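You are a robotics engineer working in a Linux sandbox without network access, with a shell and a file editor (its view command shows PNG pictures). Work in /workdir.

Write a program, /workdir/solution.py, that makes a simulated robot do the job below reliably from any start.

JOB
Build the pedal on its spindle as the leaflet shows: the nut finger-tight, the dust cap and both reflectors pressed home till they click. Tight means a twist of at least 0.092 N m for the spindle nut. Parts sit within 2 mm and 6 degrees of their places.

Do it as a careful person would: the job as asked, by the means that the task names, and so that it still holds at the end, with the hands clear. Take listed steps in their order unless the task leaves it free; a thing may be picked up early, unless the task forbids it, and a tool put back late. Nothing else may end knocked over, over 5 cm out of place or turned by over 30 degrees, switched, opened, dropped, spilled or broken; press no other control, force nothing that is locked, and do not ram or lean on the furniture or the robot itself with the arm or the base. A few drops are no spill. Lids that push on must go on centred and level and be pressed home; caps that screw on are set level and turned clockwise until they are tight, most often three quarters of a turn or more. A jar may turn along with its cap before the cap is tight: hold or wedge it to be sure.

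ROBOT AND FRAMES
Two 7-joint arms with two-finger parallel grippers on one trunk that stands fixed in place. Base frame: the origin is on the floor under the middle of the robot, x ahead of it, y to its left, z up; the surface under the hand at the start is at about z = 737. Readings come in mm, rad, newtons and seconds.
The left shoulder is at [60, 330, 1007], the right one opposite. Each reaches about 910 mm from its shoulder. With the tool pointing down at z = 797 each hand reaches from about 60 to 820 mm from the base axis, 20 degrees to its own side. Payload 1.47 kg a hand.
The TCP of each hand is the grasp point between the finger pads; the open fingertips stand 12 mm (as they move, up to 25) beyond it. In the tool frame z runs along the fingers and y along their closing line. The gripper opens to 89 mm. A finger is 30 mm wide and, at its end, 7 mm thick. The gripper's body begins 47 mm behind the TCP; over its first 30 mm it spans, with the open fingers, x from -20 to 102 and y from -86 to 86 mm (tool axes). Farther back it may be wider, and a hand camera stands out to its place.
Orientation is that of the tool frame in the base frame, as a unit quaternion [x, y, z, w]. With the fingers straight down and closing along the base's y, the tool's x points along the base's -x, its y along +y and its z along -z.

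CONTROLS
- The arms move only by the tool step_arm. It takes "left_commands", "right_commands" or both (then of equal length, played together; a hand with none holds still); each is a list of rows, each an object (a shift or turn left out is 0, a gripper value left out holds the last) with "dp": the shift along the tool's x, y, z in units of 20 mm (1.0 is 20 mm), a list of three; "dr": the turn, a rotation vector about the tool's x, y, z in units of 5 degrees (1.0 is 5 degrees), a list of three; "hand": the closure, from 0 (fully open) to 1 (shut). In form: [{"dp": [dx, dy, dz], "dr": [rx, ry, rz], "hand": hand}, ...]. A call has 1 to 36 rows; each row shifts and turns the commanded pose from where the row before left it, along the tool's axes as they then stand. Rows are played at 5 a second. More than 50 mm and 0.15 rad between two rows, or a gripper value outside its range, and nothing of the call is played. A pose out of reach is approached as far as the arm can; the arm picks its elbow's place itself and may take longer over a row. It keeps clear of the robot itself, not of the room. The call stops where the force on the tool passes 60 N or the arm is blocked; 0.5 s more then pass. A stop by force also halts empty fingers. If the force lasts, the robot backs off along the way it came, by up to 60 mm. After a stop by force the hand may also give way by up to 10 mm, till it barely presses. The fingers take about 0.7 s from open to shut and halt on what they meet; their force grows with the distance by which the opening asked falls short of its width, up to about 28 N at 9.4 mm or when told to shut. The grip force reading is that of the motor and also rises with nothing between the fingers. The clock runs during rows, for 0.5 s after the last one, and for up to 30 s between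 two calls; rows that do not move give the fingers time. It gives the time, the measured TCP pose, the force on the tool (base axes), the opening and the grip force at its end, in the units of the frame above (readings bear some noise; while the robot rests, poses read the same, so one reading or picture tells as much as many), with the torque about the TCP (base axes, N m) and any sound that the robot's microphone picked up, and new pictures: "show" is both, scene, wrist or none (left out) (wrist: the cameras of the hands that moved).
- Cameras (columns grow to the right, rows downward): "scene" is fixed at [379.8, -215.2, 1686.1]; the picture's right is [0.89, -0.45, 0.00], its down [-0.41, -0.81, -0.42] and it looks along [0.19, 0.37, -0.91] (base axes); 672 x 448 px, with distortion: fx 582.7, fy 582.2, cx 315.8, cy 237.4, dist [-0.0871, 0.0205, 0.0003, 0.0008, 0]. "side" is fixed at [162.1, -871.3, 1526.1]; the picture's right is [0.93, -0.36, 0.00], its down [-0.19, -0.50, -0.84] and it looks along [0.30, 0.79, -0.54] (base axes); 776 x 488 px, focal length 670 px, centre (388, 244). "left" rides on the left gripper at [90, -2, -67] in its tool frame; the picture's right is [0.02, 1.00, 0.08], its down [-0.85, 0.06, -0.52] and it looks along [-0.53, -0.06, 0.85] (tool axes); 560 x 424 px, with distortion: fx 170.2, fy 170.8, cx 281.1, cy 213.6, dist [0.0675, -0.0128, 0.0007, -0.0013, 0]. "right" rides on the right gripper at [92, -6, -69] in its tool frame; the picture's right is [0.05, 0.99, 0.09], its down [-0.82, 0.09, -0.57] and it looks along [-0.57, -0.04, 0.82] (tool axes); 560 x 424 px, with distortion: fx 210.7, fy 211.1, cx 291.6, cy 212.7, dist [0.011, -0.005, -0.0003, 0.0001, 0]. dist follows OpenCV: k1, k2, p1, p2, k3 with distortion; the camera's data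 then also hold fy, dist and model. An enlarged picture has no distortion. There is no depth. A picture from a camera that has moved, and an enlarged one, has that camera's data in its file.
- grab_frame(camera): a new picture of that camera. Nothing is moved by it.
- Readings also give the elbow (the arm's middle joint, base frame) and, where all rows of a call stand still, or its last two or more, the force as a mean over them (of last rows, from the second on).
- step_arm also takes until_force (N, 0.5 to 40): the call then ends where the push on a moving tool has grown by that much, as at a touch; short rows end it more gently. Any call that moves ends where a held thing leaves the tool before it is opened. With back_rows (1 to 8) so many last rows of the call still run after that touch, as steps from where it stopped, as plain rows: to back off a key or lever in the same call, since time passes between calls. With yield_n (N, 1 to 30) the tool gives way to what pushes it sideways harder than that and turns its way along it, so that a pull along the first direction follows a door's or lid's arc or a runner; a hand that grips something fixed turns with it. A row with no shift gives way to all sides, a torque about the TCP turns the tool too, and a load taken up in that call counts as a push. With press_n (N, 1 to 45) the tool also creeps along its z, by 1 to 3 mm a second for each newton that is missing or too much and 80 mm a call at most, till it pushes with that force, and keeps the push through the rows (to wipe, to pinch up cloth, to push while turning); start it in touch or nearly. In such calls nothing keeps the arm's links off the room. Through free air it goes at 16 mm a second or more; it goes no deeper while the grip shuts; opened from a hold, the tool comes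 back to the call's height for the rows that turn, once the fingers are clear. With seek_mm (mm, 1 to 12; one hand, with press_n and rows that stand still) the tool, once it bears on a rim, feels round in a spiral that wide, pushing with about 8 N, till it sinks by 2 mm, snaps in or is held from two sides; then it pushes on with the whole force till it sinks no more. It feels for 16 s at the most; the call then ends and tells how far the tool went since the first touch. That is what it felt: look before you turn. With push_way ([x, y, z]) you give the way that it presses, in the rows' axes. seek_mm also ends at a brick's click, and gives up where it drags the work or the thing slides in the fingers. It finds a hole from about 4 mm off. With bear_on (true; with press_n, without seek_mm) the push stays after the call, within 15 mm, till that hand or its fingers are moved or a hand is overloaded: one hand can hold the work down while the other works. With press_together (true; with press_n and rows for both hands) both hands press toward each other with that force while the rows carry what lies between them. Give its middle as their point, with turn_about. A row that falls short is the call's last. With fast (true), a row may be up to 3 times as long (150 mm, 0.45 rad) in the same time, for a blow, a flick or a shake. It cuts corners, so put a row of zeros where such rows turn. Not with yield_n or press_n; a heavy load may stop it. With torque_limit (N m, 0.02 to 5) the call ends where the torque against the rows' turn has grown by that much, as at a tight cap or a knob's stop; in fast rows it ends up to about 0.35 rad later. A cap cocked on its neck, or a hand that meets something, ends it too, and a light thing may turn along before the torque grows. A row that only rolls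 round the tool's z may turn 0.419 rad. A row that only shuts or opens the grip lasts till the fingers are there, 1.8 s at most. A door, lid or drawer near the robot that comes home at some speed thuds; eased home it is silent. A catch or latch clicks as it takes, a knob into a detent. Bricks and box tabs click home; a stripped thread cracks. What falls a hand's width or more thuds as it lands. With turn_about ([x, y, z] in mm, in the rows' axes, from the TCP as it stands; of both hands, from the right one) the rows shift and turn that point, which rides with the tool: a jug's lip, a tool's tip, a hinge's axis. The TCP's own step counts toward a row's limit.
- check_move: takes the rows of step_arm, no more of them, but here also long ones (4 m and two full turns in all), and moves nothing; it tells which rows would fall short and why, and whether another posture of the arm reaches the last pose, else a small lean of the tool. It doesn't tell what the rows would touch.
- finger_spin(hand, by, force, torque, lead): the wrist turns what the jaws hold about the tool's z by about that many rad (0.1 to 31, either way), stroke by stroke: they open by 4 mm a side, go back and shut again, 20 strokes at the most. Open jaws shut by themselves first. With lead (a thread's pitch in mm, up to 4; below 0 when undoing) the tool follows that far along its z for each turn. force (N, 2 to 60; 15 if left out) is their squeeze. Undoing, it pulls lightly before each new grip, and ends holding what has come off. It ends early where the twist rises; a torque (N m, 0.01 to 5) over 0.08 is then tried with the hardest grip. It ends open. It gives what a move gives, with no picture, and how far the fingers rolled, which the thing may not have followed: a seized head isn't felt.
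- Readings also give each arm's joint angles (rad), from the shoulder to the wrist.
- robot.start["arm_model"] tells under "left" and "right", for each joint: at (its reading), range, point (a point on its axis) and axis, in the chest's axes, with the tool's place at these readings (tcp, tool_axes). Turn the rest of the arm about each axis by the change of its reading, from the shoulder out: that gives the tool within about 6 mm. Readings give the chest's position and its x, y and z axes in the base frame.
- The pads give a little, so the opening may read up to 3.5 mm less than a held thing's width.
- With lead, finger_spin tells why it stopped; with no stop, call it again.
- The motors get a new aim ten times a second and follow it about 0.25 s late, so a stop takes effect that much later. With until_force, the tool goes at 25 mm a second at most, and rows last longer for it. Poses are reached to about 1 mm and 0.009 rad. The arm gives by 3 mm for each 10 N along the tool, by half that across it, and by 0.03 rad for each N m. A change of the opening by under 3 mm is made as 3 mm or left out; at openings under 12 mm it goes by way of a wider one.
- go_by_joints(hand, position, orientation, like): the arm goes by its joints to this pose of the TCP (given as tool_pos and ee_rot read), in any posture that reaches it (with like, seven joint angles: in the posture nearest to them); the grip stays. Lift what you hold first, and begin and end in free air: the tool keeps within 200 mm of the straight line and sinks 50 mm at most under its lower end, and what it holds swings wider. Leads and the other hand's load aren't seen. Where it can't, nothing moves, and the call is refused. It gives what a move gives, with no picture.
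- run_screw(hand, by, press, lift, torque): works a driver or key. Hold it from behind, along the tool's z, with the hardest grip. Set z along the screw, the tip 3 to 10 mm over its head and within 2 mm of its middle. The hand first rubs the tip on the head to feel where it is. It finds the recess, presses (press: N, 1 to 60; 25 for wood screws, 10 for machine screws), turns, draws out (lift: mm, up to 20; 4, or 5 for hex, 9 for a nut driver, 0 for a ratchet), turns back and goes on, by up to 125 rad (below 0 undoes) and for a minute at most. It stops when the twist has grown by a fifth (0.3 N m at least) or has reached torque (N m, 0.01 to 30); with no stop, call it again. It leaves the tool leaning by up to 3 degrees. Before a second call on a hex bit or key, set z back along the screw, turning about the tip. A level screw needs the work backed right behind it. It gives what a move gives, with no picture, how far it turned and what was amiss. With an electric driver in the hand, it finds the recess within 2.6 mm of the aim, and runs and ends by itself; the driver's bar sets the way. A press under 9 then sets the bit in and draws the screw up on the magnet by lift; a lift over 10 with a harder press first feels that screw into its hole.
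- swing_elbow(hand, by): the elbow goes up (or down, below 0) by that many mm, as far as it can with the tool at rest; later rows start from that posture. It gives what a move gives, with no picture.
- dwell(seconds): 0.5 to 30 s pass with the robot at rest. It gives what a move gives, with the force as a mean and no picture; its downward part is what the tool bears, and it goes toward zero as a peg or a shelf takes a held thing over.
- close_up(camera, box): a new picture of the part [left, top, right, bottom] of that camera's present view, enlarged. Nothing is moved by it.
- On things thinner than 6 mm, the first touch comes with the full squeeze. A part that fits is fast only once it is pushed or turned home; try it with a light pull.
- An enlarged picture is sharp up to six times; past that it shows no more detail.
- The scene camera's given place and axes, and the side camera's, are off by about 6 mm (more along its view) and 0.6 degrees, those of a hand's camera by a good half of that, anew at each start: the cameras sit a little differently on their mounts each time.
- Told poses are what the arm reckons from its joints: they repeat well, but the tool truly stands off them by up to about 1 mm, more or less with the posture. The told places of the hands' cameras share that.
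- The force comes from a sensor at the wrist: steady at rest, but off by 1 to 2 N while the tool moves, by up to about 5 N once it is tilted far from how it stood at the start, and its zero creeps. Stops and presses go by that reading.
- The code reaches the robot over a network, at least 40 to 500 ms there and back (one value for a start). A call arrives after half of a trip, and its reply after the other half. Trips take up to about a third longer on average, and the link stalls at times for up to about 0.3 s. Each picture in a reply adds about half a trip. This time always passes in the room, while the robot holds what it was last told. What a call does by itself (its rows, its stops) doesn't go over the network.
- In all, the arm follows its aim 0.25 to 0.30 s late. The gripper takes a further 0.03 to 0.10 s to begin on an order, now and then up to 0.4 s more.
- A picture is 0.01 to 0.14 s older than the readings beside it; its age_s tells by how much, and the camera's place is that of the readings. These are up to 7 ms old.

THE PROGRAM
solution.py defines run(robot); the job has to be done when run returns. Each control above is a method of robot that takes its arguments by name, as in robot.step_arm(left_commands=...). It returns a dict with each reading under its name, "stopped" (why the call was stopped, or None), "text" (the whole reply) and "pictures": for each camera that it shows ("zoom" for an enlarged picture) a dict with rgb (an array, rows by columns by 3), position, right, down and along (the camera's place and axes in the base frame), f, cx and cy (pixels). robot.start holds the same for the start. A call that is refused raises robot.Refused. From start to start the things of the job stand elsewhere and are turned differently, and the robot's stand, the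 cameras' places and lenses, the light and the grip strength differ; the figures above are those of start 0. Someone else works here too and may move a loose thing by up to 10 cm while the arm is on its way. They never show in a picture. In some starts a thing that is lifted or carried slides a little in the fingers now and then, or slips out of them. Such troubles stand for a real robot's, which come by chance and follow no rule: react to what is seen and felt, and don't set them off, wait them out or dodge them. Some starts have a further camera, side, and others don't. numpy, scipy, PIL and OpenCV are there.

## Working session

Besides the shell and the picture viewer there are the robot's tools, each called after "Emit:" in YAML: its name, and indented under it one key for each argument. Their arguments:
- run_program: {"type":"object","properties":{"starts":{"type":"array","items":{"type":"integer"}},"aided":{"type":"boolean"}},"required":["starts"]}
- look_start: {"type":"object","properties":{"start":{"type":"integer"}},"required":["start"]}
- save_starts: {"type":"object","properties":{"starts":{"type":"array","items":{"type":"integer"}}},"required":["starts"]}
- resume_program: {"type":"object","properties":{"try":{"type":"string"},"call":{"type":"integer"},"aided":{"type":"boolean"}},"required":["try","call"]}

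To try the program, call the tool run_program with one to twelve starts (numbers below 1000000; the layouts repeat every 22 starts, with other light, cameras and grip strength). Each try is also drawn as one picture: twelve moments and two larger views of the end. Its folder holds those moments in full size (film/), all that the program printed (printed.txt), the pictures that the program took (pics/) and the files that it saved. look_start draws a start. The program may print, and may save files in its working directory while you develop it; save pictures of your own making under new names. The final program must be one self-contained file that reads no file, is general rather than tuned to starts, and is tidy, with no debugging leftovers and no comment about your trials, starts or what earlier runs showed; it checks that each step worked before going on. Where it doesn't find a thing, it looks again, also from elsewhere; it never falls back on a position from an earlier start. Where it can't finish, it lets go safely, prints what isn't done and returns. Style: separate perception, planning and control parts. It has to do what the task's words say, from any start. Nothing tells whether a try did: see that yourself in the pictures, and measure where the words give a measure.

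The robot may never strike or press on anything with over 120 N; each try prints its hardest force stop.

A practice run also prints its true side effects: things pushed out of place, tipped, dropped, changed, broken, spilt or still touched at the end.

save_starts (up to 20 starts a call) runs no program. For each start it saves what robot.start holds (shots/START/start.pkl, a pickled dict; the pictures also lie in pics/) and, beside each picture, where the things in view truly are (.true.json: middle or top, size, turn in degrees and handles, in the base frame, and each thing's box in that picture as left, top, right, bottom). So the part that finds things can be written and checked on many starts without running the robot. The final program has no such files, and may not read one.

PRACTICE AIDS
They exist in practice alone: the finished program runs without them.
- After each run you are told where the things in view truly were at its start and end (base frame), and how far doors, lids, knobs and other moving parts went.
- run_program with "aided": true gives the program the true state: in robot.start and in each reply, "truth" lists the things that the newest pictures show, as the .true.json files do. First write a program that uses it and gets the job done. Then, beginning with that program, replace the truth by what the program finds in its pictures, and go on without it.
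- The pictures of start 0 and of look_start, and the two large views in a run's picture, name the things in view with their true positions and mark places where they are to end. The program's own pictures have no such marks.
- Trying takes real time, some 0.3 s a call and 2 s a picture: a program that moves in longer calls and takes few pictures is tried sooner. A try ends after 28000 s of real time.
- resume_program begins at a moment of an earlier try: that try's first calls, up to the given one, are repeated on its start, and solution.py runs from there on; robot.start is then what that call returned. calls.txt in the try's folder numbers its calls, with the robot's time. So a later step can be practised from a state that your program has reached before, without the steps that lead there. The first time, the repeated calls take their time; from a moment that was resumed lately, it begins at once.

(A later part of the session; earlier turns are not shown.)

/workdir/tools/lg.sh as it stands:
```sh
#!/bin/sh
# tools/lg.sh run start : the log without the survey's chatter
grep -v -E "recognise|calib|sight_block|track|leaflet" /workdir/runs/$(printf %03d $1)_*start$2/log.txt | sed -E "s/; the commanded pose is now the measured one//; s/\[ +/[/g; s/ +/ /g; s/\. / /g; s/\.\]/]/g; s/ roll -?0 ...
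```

```bash
cd /workdir && cat src/40_planning.py src/50_control.py
```

```text
# ---------------------------------------------------------------------------------------------
# Planning: reach, clearance and routes
# ---------------------------------------------------------------------------------------------

DOWN = turn(y=180)
EYE = np.array([90.0, 0.0, -67.0])  # about where a hand's camera sits in the tool frame
STANDOFF = 30.0  # how far the open hand backs off along its fingers
PUSH_GAP = 4.0  # how far above a part a push begins
ACROSS = 170  # how far a wrist may cross the middle, toward the parked arm
SIDES = -480, 390  # how far out it may go: to a bench on the right, and a wall on the left
# Room kept (sideways, underneath) round the fingers, the hand, and the middle line of the arm.
TIGHT = (1.4, 0.6), (8, 5), (62, 58)
ROOMY = (6, 0.6), (20, 18), (85, 80)
TRAVEL = (14, 14), (20, 18), (85, 80)


def carried(tools, points):
    """These points of the tool frame for each of many tool poses."""
    tools = np.float32(tools)
    return np.float32(points) @ tools[:, :3, :3].transpose(0, 2, 1) + tools[:, None, :3, 3]


def posture(shoulder, tools):
    """Where the forearm ends for these tool poses, and how far the last joint is off its middle."""
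    x, y, z, tcp = np.moveaxis(tools[..., :3, :], -1, 0)
    behind = tcp - 247 * z
    inward = unit((shoulder - behind) * [1, 1, 0])
    inward = inward - (z - UP) * (dot(z, inward) / np.maximum(1 - z[..., 2], 1e-6))[..., None]
    return behind + 76 * inward, np.degrees(np.arctan2(-dot(inward, y), -dot(inward, x)))


def effort(shoulder, tools, rise):
    """How awkward these tool poses are, if the hand is also to rise from them; infinite where out of reach."""
    wrist, twist = posture(shoulder, tools)
    stretch = np.maximum(length(wrist - shoulder), length(wrist + rise * UP - shoulder))
    under, roll, drop = np.degrees(np.arcsin(np.clip(-np.moveaxis(tools[..., 2, :3], -1, 0), -1, 1)))
    cost = (((90 - drop) / 35) ** 2 + (np.maximum(under, 0) / 25) ** 2 + (roll / 6) ** 2 + (twist / 100) ** 2
            + (np.maximum(stretch - 610, 0) / 25) ** 2 + (np.maximum(400 - stretch, 0) / 60) ** 2)
    if shoulder[1] > 0:  # a hand that leans while it reaches across swings its elbow toward the wall
        cost += ((90 - drop) / 30) ** 2 * np.clip((130 - tools[..., 1, 3]) / 80, 0, 3)
    possible = (stretch < 644) & (drop > 24) & (abs(twist) < 150) & (abs(roll) < 14)
    for y in (wrist[..., 1], (tools @ [0, 0, -160, 1])[..., 1]):
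        possible &= (y * np.sign(shoulder[1]) > -ACROSS) & (y > SIDES[0]) & (y < SIDES[1])
    return np.where(possible, cost, np.inf)


class Room:
    """The scene as maps of heights. A hand that is above them all can also rise straight up."""

    def __init__(self, scene, without=None):
        self.table = scene.table
        self.points = np.vstack([apply(pose, shape.cloud) for shape, pose in scene.things(without and without.shape)])
        self.corner, self.reliefs = self.points[:, :2].min(0) - 120, {}

    def heights(self, points, margin):
        """The height of the tallest thing within the margin of each point."""
        cell = max(1.0, margin / 6)
        if margin not in self.reliefs:
            cells = ((self.points[:, :2] - self.corner) / cell).astype(int)
            relief = np.full(cells.max(0) + int(120 / cell), self.table, np.float32)
            np.maximum.at(relief, tuple(cells.T), np.float32(self.points[:, 2]))
            ticks = np.arange(-6, 7) * cell
            self.reliefs[margin] = cv2.dilate(relief, np.uint8(np.hypot(ticks, ticks[:, None]) < margin + 0.1))
        relief = self.reliefs[margin]
        cells = ((points[..., :2] - np.float32(self.corner)) / np.float32(cell)).astype(np.int32)
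        return relief[cells[..., 0].clip(0, len(relief) - 1), cells[..., 1].clip(0, relief.shape[1] - 1)]

    def lift(self, shoulder, tools, opening, margins, load=()):
        """How far each tool pose must rise for the arm, the hand and the points of its load to be clear."""
        jaws, hand = hand_points(round(opening))
        wrist = posture(shoulder, tools)[0]
        forearm = wrist[:, None] + unit(shoulder - wrist)[:, None] * np.arange(0, 201, 40)[:, None]
        arm = np.hstack([carried(tools, np.outer([-150, -180, -215, -247], UP)), forearm])
        groups = carried(tools, np.vstack([jaws, *load])), carried(tools, hand), arm
        return np.max([(self.heights(points, side) - points[..., 2]).max(1) + under
                       for points, (side, under) in zip(groups, margins)], axis=0)

    def crowding(self, shoulder, tools, opening):
        """The cost of working this close to other things; infinite where the hand would touch them."""
        costs, free = np.full(len(tools), np.inf), np.arange(len(tools))
        for back in (0, STANDOFF):
            free = free[self.lift(shoulder, tools[free] @ shift(z=-back), opening, TIGHT) <= 0]
        sight = carried(tools[free], np.linspace(UP * 20, EYE, 20)[4:])
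        costs[free] = (0.12 * self.lift(shoulder, tools[free], opening, ROOMY).clip(0, 20)
                       + (self.heights(sight, 6) > sight[..., 2] + 15).mean(1))
        return costs

    def free_spots(self, part):
        """A few places for the part on the bare table, well apart from everything and from each other."""
        spots = np.array([(x, y, self.table) for x in range(420, 701, 20) for y in range(-340, 341, 20)])
        spots = spots[self.heights(spots, min(part.shape.radius + 45, 100)) < self.table + 1]
        chosen = []
        for spot in sorted(spots, key=lambda spot: length(spot[:2] - [500, 0])):
            if all(length(spot - other) > 150 for other in chosen):
                chosen.append(spot)
        return chosen[:4]


def sweep(shoulder, start, end, twist=0.0, step=30.0):
    """Poses on the straight line from start to end, turning the way round that the last joint allows.

    Twist is about how far that joint is off its middle at the start.
    """
    ends = []
    for pose, hint in ((start, twist), (end, 0.0)):
        lean = turn_onto(-UP, pose[:3, 2])
        natural = heading(apply(pose, -247 * UP) - shoulder) + hint
        facing = natural + wrapped(heading(pose[:3, 0] @ lean[:3, :3]) - natural)
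        ends.append(np.array([*place(pose), *rotation_vector(lean), facing]))
    change = ends[1] - ends[0]
    count = int(max(length(change[:3]), 3.8 * (length(change[3:6]) + abs(change[6]))) / step) + 1
    return [nudge(values) @ turn(z=values[6] + 180) @ DOWN for values in np.linspace(*ends, count + 1)]


def route(room, shoulder, start, end, opening, load, twist):
    """The corners of a way to the end: straight if that is clear, else up, across and down."""
    tools = np.array(sweep(shoulder, start, end, twist, 8))
    lift = room.lift(shoulder, tools, opening, TRAVEL, load)
    if length((place(end) - place(start))[:2]) > 110:  # far enough to meet something that has been moved
        lowest = carried(tools, np.vstack([*hand_points(round(opening)), *load]))[..., 2].min(1)
        lift = np.maximum(lift, room.table + 110 - lowest)
    if lift.max() <= 0:
        return [end]
    height = (tools[:, 2, 3] + lift).max() + 2
    return [shift(z=max(height - pose[2, 3], 3)) @ pose for pose in (start, end) if pose[2, 3] < height] + [end]


def viewpoints(room, shoulder, tool, opening, load):
    """Two poses above this one and side by side, from which its camera sees what the fingers are to meet."""
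    sideways = unit(tool[:3, 1] * [1, 1, 0])
    options = []
    for back, middle, half in itertools.product((30, 0, 60), (0, -30, 30, -60, 60), (40, 28)):
        offsets = back * np.cross(sideways, UP) + np.outer(middle + np.linspace(-half, half, 9), sideways)
        tools = np.array([shift(*offset) @ tool for offset in offsets])
        rise = max(30, room.lift(shoulder, tools, opening, TRAVEL, load).max() + 1)
        pair = shift(z=rise) @ tools[[0, -1]]
        stretch = length(posture(shoulder, pair)[0] - shoulder).max()
        options.append((half - rise - abs(back - 30) - 1.5 * abs(middle) - 20 * max(stretch - 640, 0), pair))
    return best_of(options)[1]


def overview(x, y, table):
    """The pose from which a hand's camera looks down on the table round this place."""
    return shift(x, y, table + 420) @ turn(z=180) @ DOWN @ turn(y=25) @ shift(*-EYE)


def parking(shoulder):
    side = np.sign(shoulder[1])
    return shift(*shoulder + [430, 35 * side, 110]) @ turn(z=180) @ DOWN @ turn(y=10)


# ---------------------------------------------------------------------------------------------
# Planning: grips, pushes and detours
# ---------------------------------------------------------------------------------------------

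LEANS = sorted({sign * lean for sign in (-1, 1) for lean in (0, 5, 10, *np.arange(15, 60, 7.5), *range(60, 181, 15))})


@dataclass(eq=False)
class Grip:
    frame: np.ndarray  # the tool's pose in the part's frame
    width: float
    opening: float
    cost: float
    misses: int = 0  # how often the part, so held, has failed to go onto its seat


@dataclass(eq=False)
class Plan:
    cost: float
    side: str
    grip: Grip
    end: np.ndarray  # the tool's pose where it lets go, or where it touches
    height: float = None  # of the part above its home there; None if it is only put down for a new grip


def finger_frame(height, spin, lean, across, back, width):
    """The tool's pose that puts the point at this height on a part's axis so far across and back on the fingers."""
    return shift(z=height) @ turn(z=spin) @ DOWN @ turn(y=lean) @ shift(-across, 0, back - fingertip(width))


@functools.cache
def grips_round(shape, *holds):
    """All the ways in which the hand can close round the shape, each with a cost for a poor hold."""
    grips = []
    for hold in holds:
        opening, middle = max(hold.width + 2 * hold.gap, 13), np.mean(hold.heights)
        jaws = np.vstack([hand_points(round(width + 1))[0] for width in (opening, hold.width)])
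        hand = hand_shapes(round(opening))
        along, aside = np.meshgrid(np.linspace(*hold.heights, 15) - middle, np.linspace(-1, 1, 5) * hold.flat)
        for spin, lean, across, back in itertools.product(hold.headings, LEANS, (0, -7, 7, -13, 13),
                                                          (1.2, 2.7, 4.5, 7.5, 12)):
            on_pad = complex(back, across) + (along + 1j * aside).ravel() * np.exp(1j * np.radians(lean))
            beyond = np.column_stack([abs(on_pad.imag) - 12.06, 3.84 - on_pad.real])
            inset = 2.5 - length(np.maximum(beyond, 0)) - np.minimum(beyond.max(1), 0)  # from the pad's rim
            if (inset > 0).mean() < (0.2 if hold.flat else 0.35):
                continue
            frame = finger_frame(middle, spin, lean, across, back, hold.width)
            frame = frame if hold.frame is None else hold.frame @ frame
            local = apply(inverse(frame), shape.points[::5])
            if not (shape.contains(apply(frame, jaws)).any()
                    or any(((local > piece.low - 4) & (local < piece.high + 4)).all(1).any() for piece in hand)):
                grips.append(Grip(frame, hold.width, opening, hold.cost + 3 * np.exp(-inset.clip(0) / 4).mean()))
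    return grips


def grips_on(part):
    return grips_round(part.shape, *part.holds)


def fingertip_frames(opening):
    """The tool's poses that hold the fingers' ends, or their lowest corners, just above the origin."""
    return [finger_frame(PUSH_GAP, 0, np.degrees(lean), -12 * np.sign(lean) - 4 * np.sin(lean), 4 - 4 * np.cos(lean),
                         opening) for lean in np.radians([lean for lean in LEANS if abs(lean) < 55])]


def pushes_on(part):
    """The ways of pushing on the part's top. Leaning fingers start short of the middle, as they slide under load."""
    return [Grip(shift(-1.3 * frame[0, 2], 0, part.shape.high[2]) @ frame, 0, part.seat.opening + 5,
                 0.5 * (tilt(frame) < 179)) for frame in fingertip_frames(part.seat.opening)]


def top_points(part):
    """The middle of a loose part's top, and some points toward its rim."""
    points = apply(part.pose, part.shape.points)
    top = points[points[:, 2] > points[:, 2].max() - 0.6]
    middle, rim = top.mean(0), [top[np.argmax(top @ spin[:3, 0])] for spin in spins(30)]
    return [middle] + [middle + share * (point - middle) for point, share in zip(rim, itertools.cycle((0.3, 0.6)))]


def slides(scene, part):
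    """The short ways along which a loose part can slide without meeting anything or falling off anything."""
    points, things = apply(part.pose, part.shape.points[::3]) + 2.5 * UP, scene.things(part.shape)

    def free(way):
        return (abs(scene.ground(part.middle + way)[2] - scene.ground(part.middle)[2]) < 1
                and not any(shape.contains(apply(inverse(pose), points + way)).any() for shape, pose in things))
    ways = [far * spin[:3, 0] for far in (14, 28) for spin in spins(30)]
    return [way for way in ways if all(free(share * way) for share in (0.3, 0.6, 0.9, 1.15))]


def aim(scene, part, held, tool, height):
    """The tool's pose, close to this one, that holds the part upright at this height above its home."""
    home = scene.home(part) @ shift(z=height)
    held = max((held @ s for s in part.symmetries), key=lambda h: np.trace((inverse(home) @ tool @ h)[:3, :3]))
    if not part.keyed:
        home = placed(turn_onto((tool @ held)[:3, 2], UP) @ tool @ held, place(home))
    return home @ inverse(held)


class Planner:
    def __init__(self, scene, shoulders):
        self.scene, self.shoulders, self.failures = scene, shoulders, []

    def avoid(self, side, tool):
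        """Makes later plans prefer other poses to this one."""
        self.failures.append((side, tool))

    def rate(self, room, side, grips, poses, rise):
        """For each grip: its lowest cost on a part in any of these poses, and which pose that is."""
        if not grips:
            return np.zeros(0), np.zeros(0, int)
        shoulder, openings = self.shoulders[side], np.array([grip.opening for grip in grips])
        tools = np.array(poses) @ np.array([grip.frame for grip in grips])[:, None]
        costs = effort(shoulder, tools, rise)
        for failed in (tool for hand, tool in self.failures if hand == side):
            alike = dot(tools[..., :3, :3], failed[:3, :3]).sum(-1) > 2.8
            costs += 2.0 * (alike & (length(tools[..., :3, 3] - place(failed)) < 40))
        for opening in set(openings):
            chosen = np.isfinite(costs) & (openings == opening)[:, None]
            costs[chosen] += np.concatenate([room.crowding(shoulder, batch, opening)
                                             for batch in np.array_split(tools[chosen], chosen.sum() // 500 + 1)])
        return costs.min(1), costs.argmin(1)

    def pickings(self, room, side, part, grips, pose):
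        """The grips by which this hand can take the part from a pose, with the cost of that added."""
        costs, which = self.rate(room, side, grips, [pose @ s for s in part.symmetries], 110)
< truncated lines 280-321 >
...s = [plan for hand, grips in starts.items() for plan in self.mountings(room, hand, part, grips)]
        if held and held.misses > 1:
            plans = self.detours(room, part, starts) or plans
        elif all(plan.cost > 14 for plan in plans):
            plans += self.detours(room, part, starts)
        return cheapest(plans, side, change)

    def drag(self, part, side, change):
        """The best way to draw a loose part, under the shut fingers, to where it can be gripped; or None."""
        room, goals, plans = Room(self.scene, part), [], []
        for way in slides(self.scene, part):
            pose = shift(*way) @ part.pose
            grips = [grip for hand in self.shoulders for grip in self.pickings(room, hand, part, grips_on(part), pose)]
            nearness = 40 - length(place(pose) - place(self.scene.block)) / 10
            goals.append((min([grip.cost for grip in grips], default=nearness), way))
        tips = [Grip(shift(0, aside, -PUSH_GAP) @ frame, 0, 0, abs(aside) / 3)
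                for frame in fingertip_frames(0) for aside in (0, -6.5, 6.5)]
        for (hand, shoulder), point in itertools.product(self.shoulders.items(), top_points(part)):
            poses, offset = [shift(*point) @ spin for spin in spins(15)], point - part.middle
            costs, which = self.rate(room, hand, tips, poses, 60)
            costs += [tip.cost for tip in tips]
            for k, (onward, way) in itertools.product(np.argsort(costs)[:min(np.isfinite(costs).sum(), 2)], goals):
                tool = poses[which[k]] @ tips[k].frame
                path = np.array([shift(*share * way) @ tool for share in np.linspace(0.15, 1, 6)])
                tipping = 40 * (length((offset + offset[2] * unit(way))[:2]) / part.shape.radius) ** 2
                plans.append(Plan(costs[k] + onward + tipping + room.crowding(shoulder, path, 0).mean(), hand,
                                  Grip(inverse(part.pose) @ tool, 0, 0, 0), path[-1]))
        return cheapest([plan for plan in plans if np.isfinite(plan.cost)], side, change)

    def touch(self, part, side, grips, poses):
        """The best way to bring a hand to a mounted part by one of these grips, or None."""
        room, plans = Room(self.scene, part), []
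        for hand in self.shoulders:
            costs, which = self.rate(room, hand, grips, poses, part.seat.mouth + 10)
            plans += [Plan(grip.cost + cost, hand, grip, poses[k] @ grip.frame)
                      for grip, cost, k in zip(grips, costs, which) if np.isfinite(cost)]
        return cheapest(plans, side, 2.5)

    def push(self, part, side):
        turns = [turn(z=a + b) for a in (0, 180) for b in (0, -20, 20, -40, 40)] if part.keyed else spins(15)
        return self.touch(part, side, pushes_on(part), [self.scene.home(part) @ spin for spin in turns])

    def tighten(self, nut, side):
        width = nut.holds[0].width
        grip = Grip(finger_frame(2.0, 0, 0, 0, 0, width), width, width + 9, 0)
        pose = placed(upright(nut.pose, np.zeros(3)), place(self.scene.home(nut)))
        return self.touch(nut, side, [grip], [pose @ s for s in nut.symmetries])

    def swivel(self, body, side, angle):
        """How to take the mounted body by its collar, so as to turn it by this angle."""
        poses = [body.pose @ turn(z=angle / 2) @ s for s in body.symmetries]
        plan = self.touch(body, side, grips_round(body.shape, body.holds[0]), poses)
        return plan and replace(plan, end=about(place(body.pose), turn(z=-angle / 2)) @ plan.end)


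def cheapest(plans, side, change):
    """The best plan, or None. Change is the cost of using the other hand."""
    return min(plans, key=lambda plan: plan.cost + change * (plan.side != side), default=None)


# ---------------------------------------------------------------------------------------------
# Control
# ---------------------------------------------------------------------------------------------

EASY_JOINTS = [0, -0.3, 0, 1.5, 0, 1.5, 0]  # rad: elbow up, wrist bent down


class Setback(Exception):
    """A step went wrong in a way that another attempt may mend."""


def rows_through(start, poses):
    """The rows of step_arm that lead through these poses."""
    steps = [inverse(a) @ b for a, b in zip([start, *poses], poses)]
    return [{"dp": (place(step) / 20).tolist(), "dr": (rotation_vector(step) / 5).tolist()} for step in steps]


def straight(start, end, step):
    """Poses that lead straight to the end, at most step mm and a few degrees apart."""
    offset, rotation = place(end) - place(start), rotation_vector(inverse(start) @ end)
    count = int(max(length(offset) / step, length(rotation) / min(step, 8))) + 1
    return [shift(*offset * t) @ start @ turn(*rotation * t) for t in np.arange(1, count + 1) / count]


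class Arm:
    """One arm with its gripper. Its pose is the one that the tool was last told to take."""

    def __init__(self, robot, side):
        self.robot, self.side, self.reply = robot, side, robot.start
        model = robot.start["arm_model"][side]
        self.shoulder = np.add(robot.start["chest position"], model["point"][0])
        self.sense = -np.sign(np.dot(model["axis"][6], model["tool_axes"][2]))
        self.pose, self.clicked = self.measured, False

    def read(self, name):
        return np.array(self.reply[f"{self.side}_{name}"], float)

    @property
    def measured(self):
        return shift(*self.read("tool_pos")) @ turn(*Rotation.from_quat(self.read("ee_rot")).as_rotvec(degrees=True))

    @property
    def force(self):
        return self.read("wrist_force")

    @property
    def width(self):
        return float(self.read("gripper_width"))

    @property
    def purchase(self):
        """About how hard the held thing can be pushed before it slides in the fingers."""
        return max(0.4 * float(self.read("grasp_force")), 2.0)

    @property
    def joints(self):
        return np.degrees(self.read("joint angles"))

    @property
    def twist(self):
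        return self.sense * self.joints[6]

    @property
    def wound(self):
        """Whether the shoulder, the upper arm or the forearm has rolled so far that it hampers the hand."""
        return (abs(self.joints[[0, 2, 4]]) > [135, 135, 115]).any()

    def call(self, control, **arguments):
        try:
            self.reply = control(**arguments)
        except self.robot.Refused as refusal:
            raise Setback(f"a move was refused ({refusal})") from refusal
        self.clicked |= bool(re.search(r"heard:.*(click|snap)", self.reply["text"]))

    def play(self, poses, **options):
        """Goes through the poses, one in each row. Returns whether nothing stopped it."""
        for first in range(0, len(poses), 36):
            batch = poses[first:first + 36]
            self.call(self.robot.step_arm, **{f"{self.side}_commands": rows_through(self.pose, batch)}, **options)
            if self.reply["stopped"] or re.search("out of reach|leant on", self.reply["text"]):
                self.pose = self.measured
                return False
            self.pose = batch[-1]
        return True

    def can_play(self, poses):
        """Whether the arm could go through these poses, judged by as many of them as fit into one call."""
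        rows = rows_through(self.pose, poses[::-(len(poses) // 36 + 1)][::-1])
        try:
            return "fall short" not in self.robot.check_move(**{f"{self.side}_commands": rows})["text"]
        except self.robot.Refused:
            return False

    def move(self, pose, step=8.0, **options):
        return self.play(straight(self.pose, pose, step), **options)

    def retreat(self, pose):
        """Moves the empty hand away, even if the robot takes that for losing its hold and stops."""
        any(self.move(pose) for _ in range(3))

    @property
    def elbow_astray(self):
        """Whether the elbow should be swung back over the line from shoulder to wrist.

        With a straight wrist that may wind the arm, so then it is done only to keep off the wall.
        """
        wrist = posture(self.shoulder, self.pose)[0]
        stray = dot(self.read("elbow") - self.shoulder, unit(np.cross(UP, wrist - self.shoulder)))
        return abs(stray) > 55 and (self.joints[5] > 35 or self.read("elbow")[1] > SIDES[1] + 15)

    def raise_elbow(self):
        self.call(self.robot.swing_elbow, hand=self.side, by=150)
        self.pose = self.measured

    def unwind(self, pose):
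        """Goes to this pose by the joints, into an easy posture. Returns whether there was a way."""
        try:
            self.call(self.robot.go_by_joints, hand=self.side, position=place(pose).tolist(),
                      orientation=Rotation.from_matrix(pose[:3, :3]).as_quat().tolist(), like=EASY_JOINTS)
        except Setback:
            return False
        self.pose = self.measured
        return True

    def reached(self, pose, tolerance):
        """Whether the freely moving tool is at this pose. If not, later moves start from where it is."""
        error = inverse(pose) @ self.measured
        if length(place(error)) < tolerance and length(rotation_vector(error)) < tolerance / 1.5:
            return True
        self.pose = self.measured
        return False

    def approach(self, pose):
        """Moves slowly to the pose, or to a touch just short of it. From an earlier touch it backs off."""
        start = self.pose
        if not self.move(pose, 4, until_force=5) and length(place(pose) - place(self.pose)) > 3.5:
            self.move(start)
            raise Setback("the hand met something on its way in")

    def grip(self, width):
        closure = float(np.clip(1 - width / 89, 0, 1))
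        self.call(self.robot.step_arm, **{f"{self.side}_commands": [{"hand": closure}, {}, {}]})

    def holds(self, width, give):
        """Whether the fingers are squeezing a thing this wide, which may give by so much."""
        return self.read("grasp_force") > 1.5 and self.width > max(width - give, width / 2)

    def clasp(self, width, soft):
        """Shuts the fingers on a thing this wide. A soft one is held lightly, unless a peg in it keeps it round."""
        if soft:
            self.grip(width - 7)
        if self.width > width - 2:
            self.grip(0)

    def press(self, depth, force, step, to_click=False, sway=np.eye(4)):
        """Goes down in steps, by this depth or till it pushes this hard, and eases off. Returns how far it sank.

        The arm is springy and pushes sideways too, so each step gives way to the sideways load.
        Sway is a motion made to and fro with the steps, which frees a part that sticks.
        """
        start, zero, load, sunk = self.pose, self.force, np.zeros(3), 0.0
        self.clicked = False
        while load[2] < force and sunk < depth - 0.5 and not (to_click and self.clicked):
            down = min(step, max(depth - sunk + load[2], 1.8), max(force - load[2], 1.8))
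            going = self.move(shift(*np.clip(0.25 * load[:2], -2, 2), -down) @ sway @ self.pose)
            load, sunk, sway = self.force - zero, start[2, 3] - self.measured[2, 3], inverse(sway)
            skid = length(self.measured[:2, 3] - start[:2, 3])
            if not going or skid > 4 or self.measured[2, 3] - self.pose[2, 3] > 60:
                break
        self.move(placed(start, place(self.measured)))
        return sunk

    def work_down(self, depth, limit, axis):
        """Presses a tight ring this far down its shaft. Returns the least force that moved it.

        A ring leaps when it gives, so the force is raised only while it sticks. Upright fingers
        twist it to and fro about the axis; leaning ones press on its near and its far side in turn.
        """
        start, opening, leaning = self.pose, self.width, tilt(self.pose) < 160
        way = leaning * unit(start[:3, 2] * [1, 1, 0])
        force, least, sunk, stalls = 14, limit, 0.0, 0
        for offset in [0] + [-3.5, 2] * 9:
            twist = 12 if offset and not leaning and sunk < depth - 2.5 else 0
            self.retreat(shift(*offset * way - sunk * UP) @ start)
            gain = self.press(PUSH_GAP + depth - sunk + 6, force, 3.5, sway=about(axis, turn(z=twist))) - PUSH_GAP
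            if not -1 < self.width - opening < 4:  # the load has forced the fingers onto the shaft or round the ring
                break
            self.retreat(shift(z=PUSH_GAP) @ self.pose)
            sunk, stalls = sunk + gain, stalls + 1 if gain < 0.6 and force == limit else 0
            least = min(least, force) if gain > 2.5 else least
            if stalls == 2 or force == limit and sunk > depth - 2:
                break
            force = limit if sunk > depth - 2.5 else min(force + 8 * (gain < 2.5), limit)
        return least

    def press_hardest(self):
        """Pushes down with all the force that the arm allows, and eases off."""
        start = self.pose
        self.play([start] * 20, press_n=45, yield_n=2, push_way=(-UP @ start[:3, :3]).tolist())
        self.pose = placed(start, place(self.measured))

    def work_free(self, pivot, zero):
        """Lifts what is held off its place, rocking it about the pivot under a light pull if it sticks."""
        start, rise, angle = self.pose, 4.5, 0.0
        for _ in range(30):
            if not self.move(shift(z=rise) @ about(pivot, turn(*start[:3, 0] * angle)) @ start):
                return False
            pull, risen = zero[2] - self.force[2], apply(self.measured @ inverse(start), pivot)[2] - pivot[2]
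            if risen > 8:
                return True
            rise += np.clip((4.3 - pull) / 1.2, -2, 4)
            angle = np.copysign(min(abs(angle) + 2.5, 11), -angle) if pull > 2.2 else 0.0
        return False

    def is_held_down(self):
        """Whether what the fingers hold resists a light pull."""
        start, zero = self.pose, self.force
        self.move(shift(z=3) @ start)
        held = zero[2] - self.force[2] > 1.8 and self.measured[2, 3] < start[2, 3] + 1
        self.move(start)
        return held

    def spin(self, angle, torque, lead):
        """Screws on what is between the fingers. Returns whether the twist rose to this torque."""
        self.call(self.robot.finger_spin, hand=self.side, by=angle, force=15, torque=torque, lead=lead)
        self.pose = self.measured
        return "rose to the torque" in self.reply["text"]

    def wrench(self, torque):
        """Grips the nut between the open fingers and turns it on slowly. Returns whether it took this torque."""
        self.move(self.pose @ turn(z=-60 * (self.twist < 0)))  # back by one flat, to give the wrist room
        opening, zero, tight = self.width, self.read("torque")[2], False
        self.grip(0)
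        for _ in range(40):
            going = self.move(self.pose @ turn(z=1.5))
            tight = self.read("torque")[2] - zero > torque
            if tight or not going:
                break
        self.grip(opening)
        return tight
```

```bash
cd /workdir && cat tools/lq.sh tools/lf.sh; W=200 tools/lq.sh 60 212 | tail -60
```

```text
#!/bin/sh
# tools/lq.sh run start from to : the log between two robot times, without match scores
/workdir/tools/lg.sh $1 $2 | awk -v a=${3:-0} -v b=${4:-99999} '$1>=a && $1<=b' | sed -E 's/ [0-9]+:-?[01]\.[0-9][0-9]//g; s/ t[0-9]+\.[0-9]//g; s/ g0\.[0-9]+\/[01]\.[0-9]+//g' | sed -E 's/: the force on the tool changed[^]]*/ touch/; s/ =-?[01]\.[0-9]+//g' | cut -c1-${W:-280}
#!/bin/sh
# tools/lf.sh run start from to : the full log between two robot times
awk -F'[]/]' -v a=$3 -v b=$4 '$3>=a && $3<=b' /workdir/runs/$(printf %03d $1)_start$2/log.txt | sed -E 's/^\[[0-9]+\/[0-9]+\/([0-9]+)\]/\1/; s/ +/ /g; s/: the force on the tool changed[^]]*/ touch/; s/ roll -?0//g; s/ tilt 0.0//g; s/(h [0-9]+\.[0-9])[0-9]+/\1/' | grep -v "not reached" | cut -c1-${W:-230}
2023 SETBACK a move was refused (it found no way there; nothing moved)
2023 UNWIND right [32 41 -41 52 -138 -86 169]
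2023 SETBACK a move was refused (it found no way there; nothing moved)
2023 UNWIND right [32 41 -41 52 -138 -86 169]
2023 not reached [60.76 22.9 230.55] [12.71 39.05 -15.2 ]
2025 reply right ['right hand out of reach, approached as far as the arm can: row 5 (row 5: joint 6, 7 at its end (1 is at the shoulder); short by 9.0 mm and 0.035 rad)'] [524 -150 918] face -176 lean
2028 SETBACK a move was refused (it found no way there; nothing moved)
2028 UNWIND right [32 40 -41 54 -138 -86 169]
2028 SETBACK a move was refused (it found no way there; nothing moved)
2028 UNWIND right [32 40 -41 54 -138 -86 169]
2028 SETBACK a move was refused (it found no way there; nothing moved)
2028 UNWIND right [32 40 -41 54 -138 -86 169]
2028 not reached [60.56 22.3 230.65] [12.77 39.4 -14.98]
2031 reply right ['right hand out of reach, approached as far as the arm can: row 6 (row 6: joint 6, 7 at its end (1 is at the shoulder); short by 29.0 mm and 0.105 rad)'] [520 -153 908] face -177 lea
2034 SETBACK a move was refused (it found no way there; nothing moved)
2034 UNWIND right [32 39 -41 55 -138 -85 168]
2034 SETBACK a move was refused (it found no way there; nothing moved)
2034 UNWIND right [32 39 -41 55 -138 -85 168]
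2034 SETBACK a move was refused (it found no way there; nothing moved)
2034 UNWIND right [32 39 -41 55 -138 -85 168]
2034 not reached [59.86 22.3 230.95] [13.17 39.73 -15.34]
2034 SETBACK the right hand did not get where it was sent
2034 transfer second reflector right cost 9.6 w 4 end [500 -160 793] face 180 lean -30 foot [-15.44 -0 12.72]
2038 reply right ['right hand out of reach, approached as far as the arm can: row 6 (row 6: joint 6, 7 at its end (1 is at the shoulder); short by 29.0 mm and 0.105 rad)'] [521 -153 908] face -177 lea
2041 SETBACK a move was refused (it found no way there; nothing moved)
2041 UNWIND right [33 40 -44 55 -136 -85 167]
2041 SETBACK a move was refused (it found no way there; nothing moved)
2041 UNWIND right [33 40 -44 55 -136 -85 167]
2041 SETBACK a move was refused (it found no way there; nothing moved)
2041 UNWIND right [33 40 -44 55 -136 -85 167]
2041 not reached [60.26 22 231.15] [13.46 39.73 -15.17]
2044 reply right ['right hand out of reach, approached as far as the arm can: row 6 (row 6: joint 6, 7 at its end (1 is at the shoulder); short by 29.0 mm and 0.105 rad)'] [521 -152 909] face -176 lea
2047 SETBACK a move was refused (it found no way there; nothing moved)
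2047 UNWIND right [33 39 -43 56 -136 -85 167]
2047 SETBACK a move was refused (it found no way there; nothing moved)
2047 UNWIND right [33 39 -43 56 -136 -85 167]
2047 SETBACK a move was refused (it found no way there; nothing moved)
2047 UNWIND right [33 39 -43 56 -136 -85 167]
2047 not reached [59.56 21.4 231.35] [13.52 39.85 -14.94]
2050 reply right ['right hand out of reach, approached as far as the arm can: row 6 (row 6: joint 6, 7 at its end (1 is at the shoulder); short by 29.0 mm and 0.105 rad)'] [521 -153 908] face -177 lea
2053 SETBACK a move was refused (it found no way there; nothing moved)
2053 UNWIND right [33 39 -43 57 -137 -84 168]
2053 SETBACK a move was refused (it found no way there; nothing moved)
2053 UNWIND right [33 39 -43 57 -137 -84 168]
2053 SETBACK a move was refused (it found no way there; nothing moved)
2053 UNWIND right [33 39 -43 57 -137 -84 168]
2053 not reached [58.56 20.9 231.65] [13.95 39.84 -14.69]
2056 reply right ['right hand out of reach, approached as far as the arm can: row 6 (row 6: joint 6, 7 at its end (1 is at the shoulder); short by 27.0 mm and 0.087 rad)'] [521 -153 906] face -177 lea
2059 SETBACK a move was refused (it found no way there; nothing moved)
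2059 UNWIND right [33 39 -43 57 -137 -85 168]
2059 SETBACK a move was refused (it found no way there; nothing moved)
2059 UNWIND right [33 39 -43 57 -137 -85 168]
2059 SETBACK a move was refused (it found no way there; nothing moved)
2059 UNWIND right [33 39 -43 57 -137 -85 168]
2059 not reached [58.16 21.3 231.85] [13.7 39.85 -14.75]
2059 SETBACK the right hand did not get where it was sent
2059 SETBACK the second reflector could not be fitted
2077 press [30 2 1.8] 19.4 19.4:3 19.3:0 w 4.4
2088 not reached [-0.9 0 -0.8] [0.09 -0.02 0.24]
2097 UNWIND right [-0 -8 25 108 -1 69 25]
```

```bash
cd /workdir && W=220 tools/lq.sh 60 212 | grep -n "first reflector: fitted\|second reflector" | head -20; W=220 tools/lq.sh 60 212 | grep -v "SETBACK a move\|UNWIND right \[3" | awk '$1>1330' | head -70
```

```text
249:1600 transfer second reflector right cost 3.4 w 4 pick [715 -93 818] face -153 lean 10 end [623 13 885] face -170 lean 10 h 12.9 foot [-14.52 0 62.62]
252:1625 loose second reflector True [717.62 -98 776.73] [717.62 -98 752.62] yaw 119.4 table 741.6
253:1625 transfer second reflector right cost 3.7 w 4 pick [725 -94 821] face -151 lean 10 end [634 11 888] face -170 lean 10 h 12.9 foot [-20.52 0 65.92]
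256:1638 transfer second reflector right cost 0.9 w 4 end [634 11 888] face -170 lean 10 h 12.9 foot [-20.52 0 65.92]
258:1643 DROP second reflector [707 -73 965] face -151 lean 10
260:1643 SETBACK the second reflector is not in the fingers
261:1649 transfer second reflector right cost 17.1 w 4 pick [651 -106 778] face -147 lean 60 roll -1 end [500 -160 793] face 180 lean -30 foot [-15.44 -0 12.72]
262:1665 loose second reflector True [673.93 -91.73 758.06] [653.6 -104.69 758.06] yaw 122.5 tilt 90.0 table 741.0
263:1665 transfer second reflector right cost 17.1 w 4 pick [651 -107 778] face -147 lean 60 end [500 -160 793] face 180 lean -30 foot [-15.44 -0 12.72]
266:1678 transfer second reflector right cost 9.6 w 4 end [500 -160 793] face 180 lean -30 foot [-15.44 -0 12.72]
300:1705 transfer second reflector right cost 9.6 w 4 end [500 -160 793] face 180 lean -30 foot [-15.44 -0 12.72]
334:1727 transfer second reflector right cost 9.6 w 4 end [500 -160 793] face 180 lean -30 foot [-15.44 -0 12.72]
368:1750 transfer second reflector right cost 9.6 w 4 end [500 -160 793] face 180 lean -30 foot [-15.44 -0 12.72]
402:1774 transfer second reflector right cost 9.6 w 4 end [500 -160 793] face 180 lean -30 foot [-15.44 -0 12.72]
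436:1797 transfer second reflector right cost 9.6 w 4 end [500 -160 793] face 180 lean -30 foot [-15.44 -0 12.72]
470:1820 transfer second reflector right cost 9.6 w 4 end [500 -160 793] face 180 lean -30 foot [-15.44 -0 12.72]
504:1844 transfer second reflector right cost 9.6 w 4 end [500 -160 793] face 180 lean -30 foot [-15.44 -0 12.72]
538:1868 SETBACK the second reflector could not be fitted
539:1868 transfer second reflector right cost 9.6 w 4 end [500 -160 793] face 180 lean -30 foot [-15.44 -0 12.72]
573:1891 transfer second reflector right cost 9.6 w 4 end [500 -160 793] face 180 lean -30 foot [-15.44 -0 12.72]
1334 fixture True [626.77 -25.35 753.5 ] yaw 8.8 body [0 -0 0] yaw -90.3
1334 mounted dust cap True [-0.11 0.02 0.68] yaw 0.6 tilt 0.5 high 111
1334 transfer first reflector right cost 3.5 w 4 pick [767 -127 818] face -159 lean 15 end [634 -63 885] face -171 lean 15 h 12.9 foot [-18.21 -0 61.81]
1343 not reached [0.4 0 -1.2] [-0.09 -0.13 -0.24]
1358 loose first reflector True [765.76 -128.59 776.25] [765.76 -128.59 752.14] yaw 110.1 table 741.1
1358 transfer first reflector right cost 3.5 w 4 pick [767 -128 817] face -160 lean 15 end [635 -64 883] face -171 lean 15 h 12.9 foot [-18.21 -0 61.81]
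1367 clasp 4.2 4.8 G 26.1
1369 work_free True -8.1:0 w 4.8
1369 transfer first reflector right cost 1.7 w 4 end [635 -64 883] face -171 lean 15 h 12.9 foot [-18.21 -0 61.81]
1373 reply right ['heard: thud'] [687 -90 947] face -160 lean 15 w 29.9 F [0.5 -0.9 1.2]
1375 DROP first reflector [688 -90 949] face -160 lean 15
1375 not held 22.4 0.0
1375 SETBACK the first reflector is not in the fingers
1377 not reached [-1.45 0.29 -1.04] [-0.25 0.41 0.06]
1381 transfer first reflector None
1381 DRAGPLAN first reflector right cost 17.6 [704 -120 785] face -150 lean 45 way [0 -28 0]
1397 loose first reflector True [701.61 -114.91 751.74] [690.42 -93.56 751.74] yaw -152.3 tilt 90.0 table 738.1
1397 transfer first reflector None
1397 DRAGPLAN first reflector right cost 17.4 [704 -121 781] face -150 lean 45 way [-0 -28 0]
1411 press [7 2 1.8] 1.7 1.0:1 1.7:2 2.3:0>1.9 w 0.0
1415 reply right ["stopped in row 15 (right hand) touch] [705 -148 781] face -150 lean 45 w 0.0 F [0.7 -1.8 2.8]
1417 transfer first reflector right cost 28.3 w 48 pick [690 -149 772] face -152 lean -1 end [429 160 761] face 180 lean -5 foot [13 -24.11 20.09]
1429 loose first reflector True [696.06 -139.72 754.15] [685.32 -118.14 754.15] yaw 26.5 tilt 90.0 table 740.8
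1429 transfer first reflector right cost 21.2 w 12 pick [705 -156 781] face 116 lean -30 roll 1 end [561 221 784] face -135 lean 60 foot [-23.72 0 44.85]
1442 loose first reflector True [696.6 -139.79 755.7 ] [685.71 -118.28 755.7 ] yaw -153.1 tilt 90.0 table 742.4
1442 transfer first reflector right cost 20.4 w 12 pick [705 -157 783] face 117 lean -30 roll -1 end [561 221 785] face -135 lean 60 foot [-23.72 0 44.85]
1454 clasp 11.9 11.9 G 28.2
1456 work_free True -3.9:-1 -10.8:0 w 11.9
1456 transfer first reflector right cost 10.8 w 12 end [561 221 785] face -135 lean 60 foot [-23.72 0 44.85]
1469 not reached [-0.82 -0.12 -1.8 ] [-0.17 -0.08 -0 ]
1471 held d(tool) [0.2 0.28 0.21] rot [-0.34 -0.09 -0.19]
1485 press [30 2 1.8] 20.0 20.0:3 20.0:2 w 11.9
1488 transfer first reflector left cost 3.9 w 4 pick [574 246 805] face 135 lean 5 end [624 -59 883] face -177 lean 5 h 12.9 foot [3.22 0 63.12]
1498 not reached [-2.1 0.4 -0.3] [0.23 -0.13 0.02]
1509 not reached [-0.99 -0.83 0.56] [-0.26 0.07 0.06]
1513 loose first reflector True [578.79 240.61 766 ] [578.79 240.61 741.9 ] yaw -135.7 table 741.9
1513 transfer first reflector left cost 3.9 w 4 pick [573 247 804] face 134 lean 5 end [622 -58 882] face -177 lean 5 h 12.9 foot [3.22 0 63.12]
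1521 clasp 4.2 4.8 G 26.3
1524 work_free True -10.0:0 w 4.4
1524 transfer first reflector left cost 2.1 w 4 end [622 -58 882] face -177 lean 5 h 12.9 foot [3.22 0 63.12]
1533 lowG 25.2 4.4
1533 fixture True [626.27 -25.49 753.39] yaw 8.8 body [-0 0 0] yaw -90.3
1533 held d(tool) [-0.37 -0.54 0.01] rot [0.57 -0.45 0.18]
1540 held d(tool) [0.24 0.05 -0.08] rot [-0.19 0.41 -0.08]
1548 press [9 5 1.8] 8.7 7.0:1 8.7:0 w 4.4
1556 press [29.8 8 4 ] 30.2 7.6:0 12.4:0 30.9:0 w 4.4
1559 touch first reflector left cost 0.9 w 0 end [636 -71 885] face 118 lean 10 foot [-21.54 0 75.6 ]
1570 fixture True [626.67 -25.52 753.66] yaw 8.7 body [-0 0 0] yaw -87.9
1570 mounted first reflector True [-0.22 0.12 2.24] yaw 1.0 tilt 0.5 high 122
1570 touch first reflector left cost 1.0 w 0 end [638 -70 886] face 121 lean 10 foot [-21.54 0 75.6 ]
1590 press [12.3 40 3.5] 6.6 4.9:3 5.1:7>1.7 5.2:10>1.8 5.4:13>1.8 5.8:17>1.7 5.9:20>1.7 6.0:23>1.6 6.6:26>1.8['heard: snap'] 6.3:1>2.1 w 0.0
1600 fixture True [626.74 -25.5 753.9 ] yaw 8.8 body [0 0 0] yaw -88.7
1600 mounted first reflector True [-0.45 -0.2 0.03] yaw -0.4 tilt 0.6 high 132
1600 transfer second reflector right cost 3.4 w 4 pick [715 -93 818] face -153 lean 10 end [623 13 885] face -170 lean 10 h 12.9 foot [-14.52 0 62.62]
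1610 not reached [-1.4 0.3 -1.1] [-0.24 -0.24 0.09]
1621 not reached [1.1 -3.02 -1 ] [-0.06 0.13 0.32]
1625 loose second reflector True [717.62 -98 776.73] [717.62 -98 752.62] yaw 119.4 table 741.6
1625 transfer second reflector right cost 3.7 w 4 pick [725 -94 821] face -151 lean 10 end [634 11 888] face -170 lean 10 h 12.9 foot [-20.52 0 65.92]
1636 clasp 4.2 4.8 G 25.8
1638 work_free True -8.1:0 w 4.8
1638 transfer second reflector right cost 0.9 w 4 end [634 11 888] face -170 lean 10 h 12.9 foot [-20.52 0 65.92]
1642 reply right ['heard: thud'] [707 -72 965] face -151 lean 10 w 29.9 F [0.2 -1 1 ]
1643 DROP second reflector [707 -73 965] face -151 lean 10
1643 not held 22.8 0.0
1643 SETBACK the second reflector is not in the fingers
1649 transfer second reflector right cost 17.1 w 4 pick [651 -106 778] face -147 lean 60 roll -1 end [500 -160 793] face 180 lean -30 foot [-15.44 -0 12.72]
1665 loose second reflector True [673.93 -91.73 758.06] [653.6 -104.69 758.06] yaw 122.5 tilt 90.0 table 741.0
1665 transfer second reflector right cost 17.1 w 4 pick [651 -107 778] face -147 lean 60 end [500 -160 793] face 180 lean -30 foot [-15.44 -0 12.72]
1675 clasp 4.2 4.4 G 26.0
1678 work_free True -11.2:0 w 4.4
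```

```bash
cd /workdir && sed -n 276,325p src/40_planning.py
```

```text
    def pickings(self, room, side, part, grips, pose):
        """The grips by which this hand can take the part from a pose, with the cost of that added."""
        costs, which = self.rate(room, side, grips, [pose @ s for s in part.symmetries], 110)
        return [replace(grip, frame=part.symmetries[k] @ grip.frame, cost=grip.cost + cost)
                for grip, cost, k in zip(grips, costs, which) if np.isfinite(cost)]

    def mountings(self, room, side, part, grips):
        """The plans that take the part, held by one of these grips, onto its seat."""
        plans, turns = [], part.symmetries if part.keyed else spins(15)
        for rank, height in enumerate(part.seat.release):
            poses = [self.scene.home(part) @ shift(z=height) @ spin for spin in turns]
            costs, which = self.rate(room, side, grips, poses, part.seat.mouth - height + 20)
            if part.seat.on_body:  # the body is as wide as the part, and may be in the way of the shut fingers
                shut = [replace(grip, opening=grip.width) for grip in grips]
                costs[np.isinf(self.rate(room, side, shut, poses, 0)[0])] = np.inf
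            plans += [Plan(grip.cost + cost + 5 * rank, side, grip, poses[k] @ grip.frame, height)
                      for grip, cost, k in zip(grips, costs, which) if np.isfinite(cost)]
        return plans

    def detours(self, room, part, starts):
        """The plans that put the part down where a new grip gets further with it."""
        endings = {side: [replace(plan.grip, cost=plan.cost)
                          for plan in self.mountings(room, side, part, grips_on(part))] for side in self.shoulders}
        rests = [rest @ flip for rest in part.rests[::3] for flip in part.flips]
        plans = []
        for spot, rest in itertools.product(room.free_spots(part), rests):
            pose = part.resting(rest, spot)
            onward = min([grip.cost for side in endings
                          for grip in self.pickings(room, side, part, endings[side], pose)] + [25 + tilt(rest) / 12])
            for side, grips in starts.items():
                poses = [pose @ s for s in part.symmetries]
                costs, which = self.rate(room, side, grips, poses, 110)
                plans += [Plan(grip.cost + cost + onward + 4, side, grip, poses[k] @ grip.frame)
                          for grip, cost, k in zip(grips, costs, which) if np.isfinite(cost)]
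        return plans

    def transfer(self, part, side, held=None, change=0.0):
        """The best way to get the part to its seat or nearer to it, or None.

        Side is the hand now in use, held its grip on the part, and change the cost of using the other.
        """
        room = Room(self.scene, part)
        starts = {side: [held]} if held else {
            hand: self.pickings(room, hand, part, grips_on(part), part.pose) for hand in self.shoulders}
        plans = [plan for hand, grips in starts.items() for plan in self.mountings(room, hand, part, grips)]
        if held and held.misses > 1:
            plans = self.detours(room, part, starts) or plans
        elif all(plan.cost > 14 for plan in plans):
            plans += self.detours(room, part, starts)
```

```bash
cd /workdir && W=330 tools/lf.sh 60 212 1660 1700 | head -40; grep -n "16[6-9][0-9]\.[0-9]" runs/060_start212/calls.txt | head -40
```

```text
1665 loose second reflector True [673.93 -91.73 758.06] [ 653.6 -104.69 758.06] yaw 122.5 tilt 90.0 table 741.0 v164:0.87 v165:0.89 =0.88 t90.2 [([673.0, -92.0, 759.0], 122.0, 90), ([633.0, -64.0, 831.0], -81.0, 0)]
1665 transfer second reflector right cost 17.1 w 4 pick [ 651. -107. 778.] face -147 lean 60 end [ 500. -160. 793.] face 180 lean -30 h None foot [-15.44 -0. 12.72]
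1675 clasp 4.2 4.4 G 26.0
1678 work_free True -11.2:0 w 4.4
1678 transfer second reflector right cost 9.6 w 4 end [ 500. -160. 793.] face 180 lean -30 h None foot [-15.44 -0. 12.72]
1686 reply right ['right hand out of reach, approached as far as the arm can: row 5 (row 5: joint 6, 7 at its end (1 is at the shoulder); short by 8.0 mm and 0.105 rad)'] [ 526. -150. 910.] face -175 lean -13 roll -8 w 4.4 F [ 0.4 -1.4 1.1]
1689 SETBACK a move was refused (it found no way there; nothing moved)
1689 UNWIND right [ 29. 48. -41. 43. -137. -91. 169.]
1689 SETBACK a move was refused (it found no way there; nothing moved)
1689 UNWIND right [ 29. 48. -41. 43. -137. -91. 169.]
1689 SETBACK a move was refused (it found no way there; nothing moved)
1689 UNWIND right [ 29. 48. -41. 43. -137. -91. 169.]
1691 reply right ['right hand out of reach, approached as far as the arm can: row 5 (row 5: joint 6, 7 at its end (1 is at the shoulder); short by 27.0 mm and 0.087 rad)'] [ 532. -148. 929.] face -174 lean -11 roll -8 w 4.4 F [ 0.1 -1.2 1.2]
1694 SETBACK a move was refused (it found no way there; nothing moved)
1694 UNWIND right [ 28. 47. -37. 43. -140. -91. 169.]
1694 SETBACK a move was refused (it found no way there; nothing moved)
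1694 UNWIND right [ 28. 47. -37. 43. -140. -91. 169.]
1694 SETBACK a move was refused (it found no way there; nothing moved)
1694 UNWIND right [ 28. 47. -37. 43. -140. -91. 169.]
1696 reply right ['right hand out of reach, approached as far as the arm can: row 5 (row 5: joint 6, 7 at its end (1 is at the shoulder); short by 17.0 mm and 0.07 rad)'] [ 529. -150. 920.] face -174 lean -13 roll -8 w 4.4 F [ 0.4 -1.6 1.2]
1699 SETBACK a move was refused (it found no way there; nothing moved)
1699 UNWIND right [ 29. 47. -41. 43. -137. -91. 169.]
1699 SETBACK a move was refused (it found no way there; nothing moved)
1699 UNWIND right [ 29. 47. -41. 43. -137. -91. 169.]
1699 SETBACK a move was refused (it found no way there; nothing moved)
1699 UNWIND right [ 29. 47. -41. 43. -137. -91. 169.]
1059:1059 1660.1 s step_arm
1060:1060 1662.5 s step_arm
1061:1061 1662.7 s close_up
1062:1062 1664.8 s step_arm
1063:1063 1665.1 s close_up
1064:1064 1668.7 s step_arm
1065:1065 1670.9 s step_arm
1066:1066 1673.2 s step_arm
1067:1067 1674.8 s step_arm
1068:1068 1675.7 s step_arm
1069:1069 1676.7 s step_arm
1070:1070 1677.6 s step_arm
1071:1071 1681.6 s step_arm
1072:1072 1683.7 s step_arm
1073:1073 1685.5 s step_arm
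1074:1074 1686.8 s step_arm
1075:1075 1688.8 s step_arm
1076:1076 1691.3 s step_arm
1077:1077 1693.0 s step_arm
1078:1078 1694.0 s step_arm
1079:1079 1696.5 s step_arm
1080:1080 1698.2 s step_arm
1081:1081 1699.2 s step_arm
```

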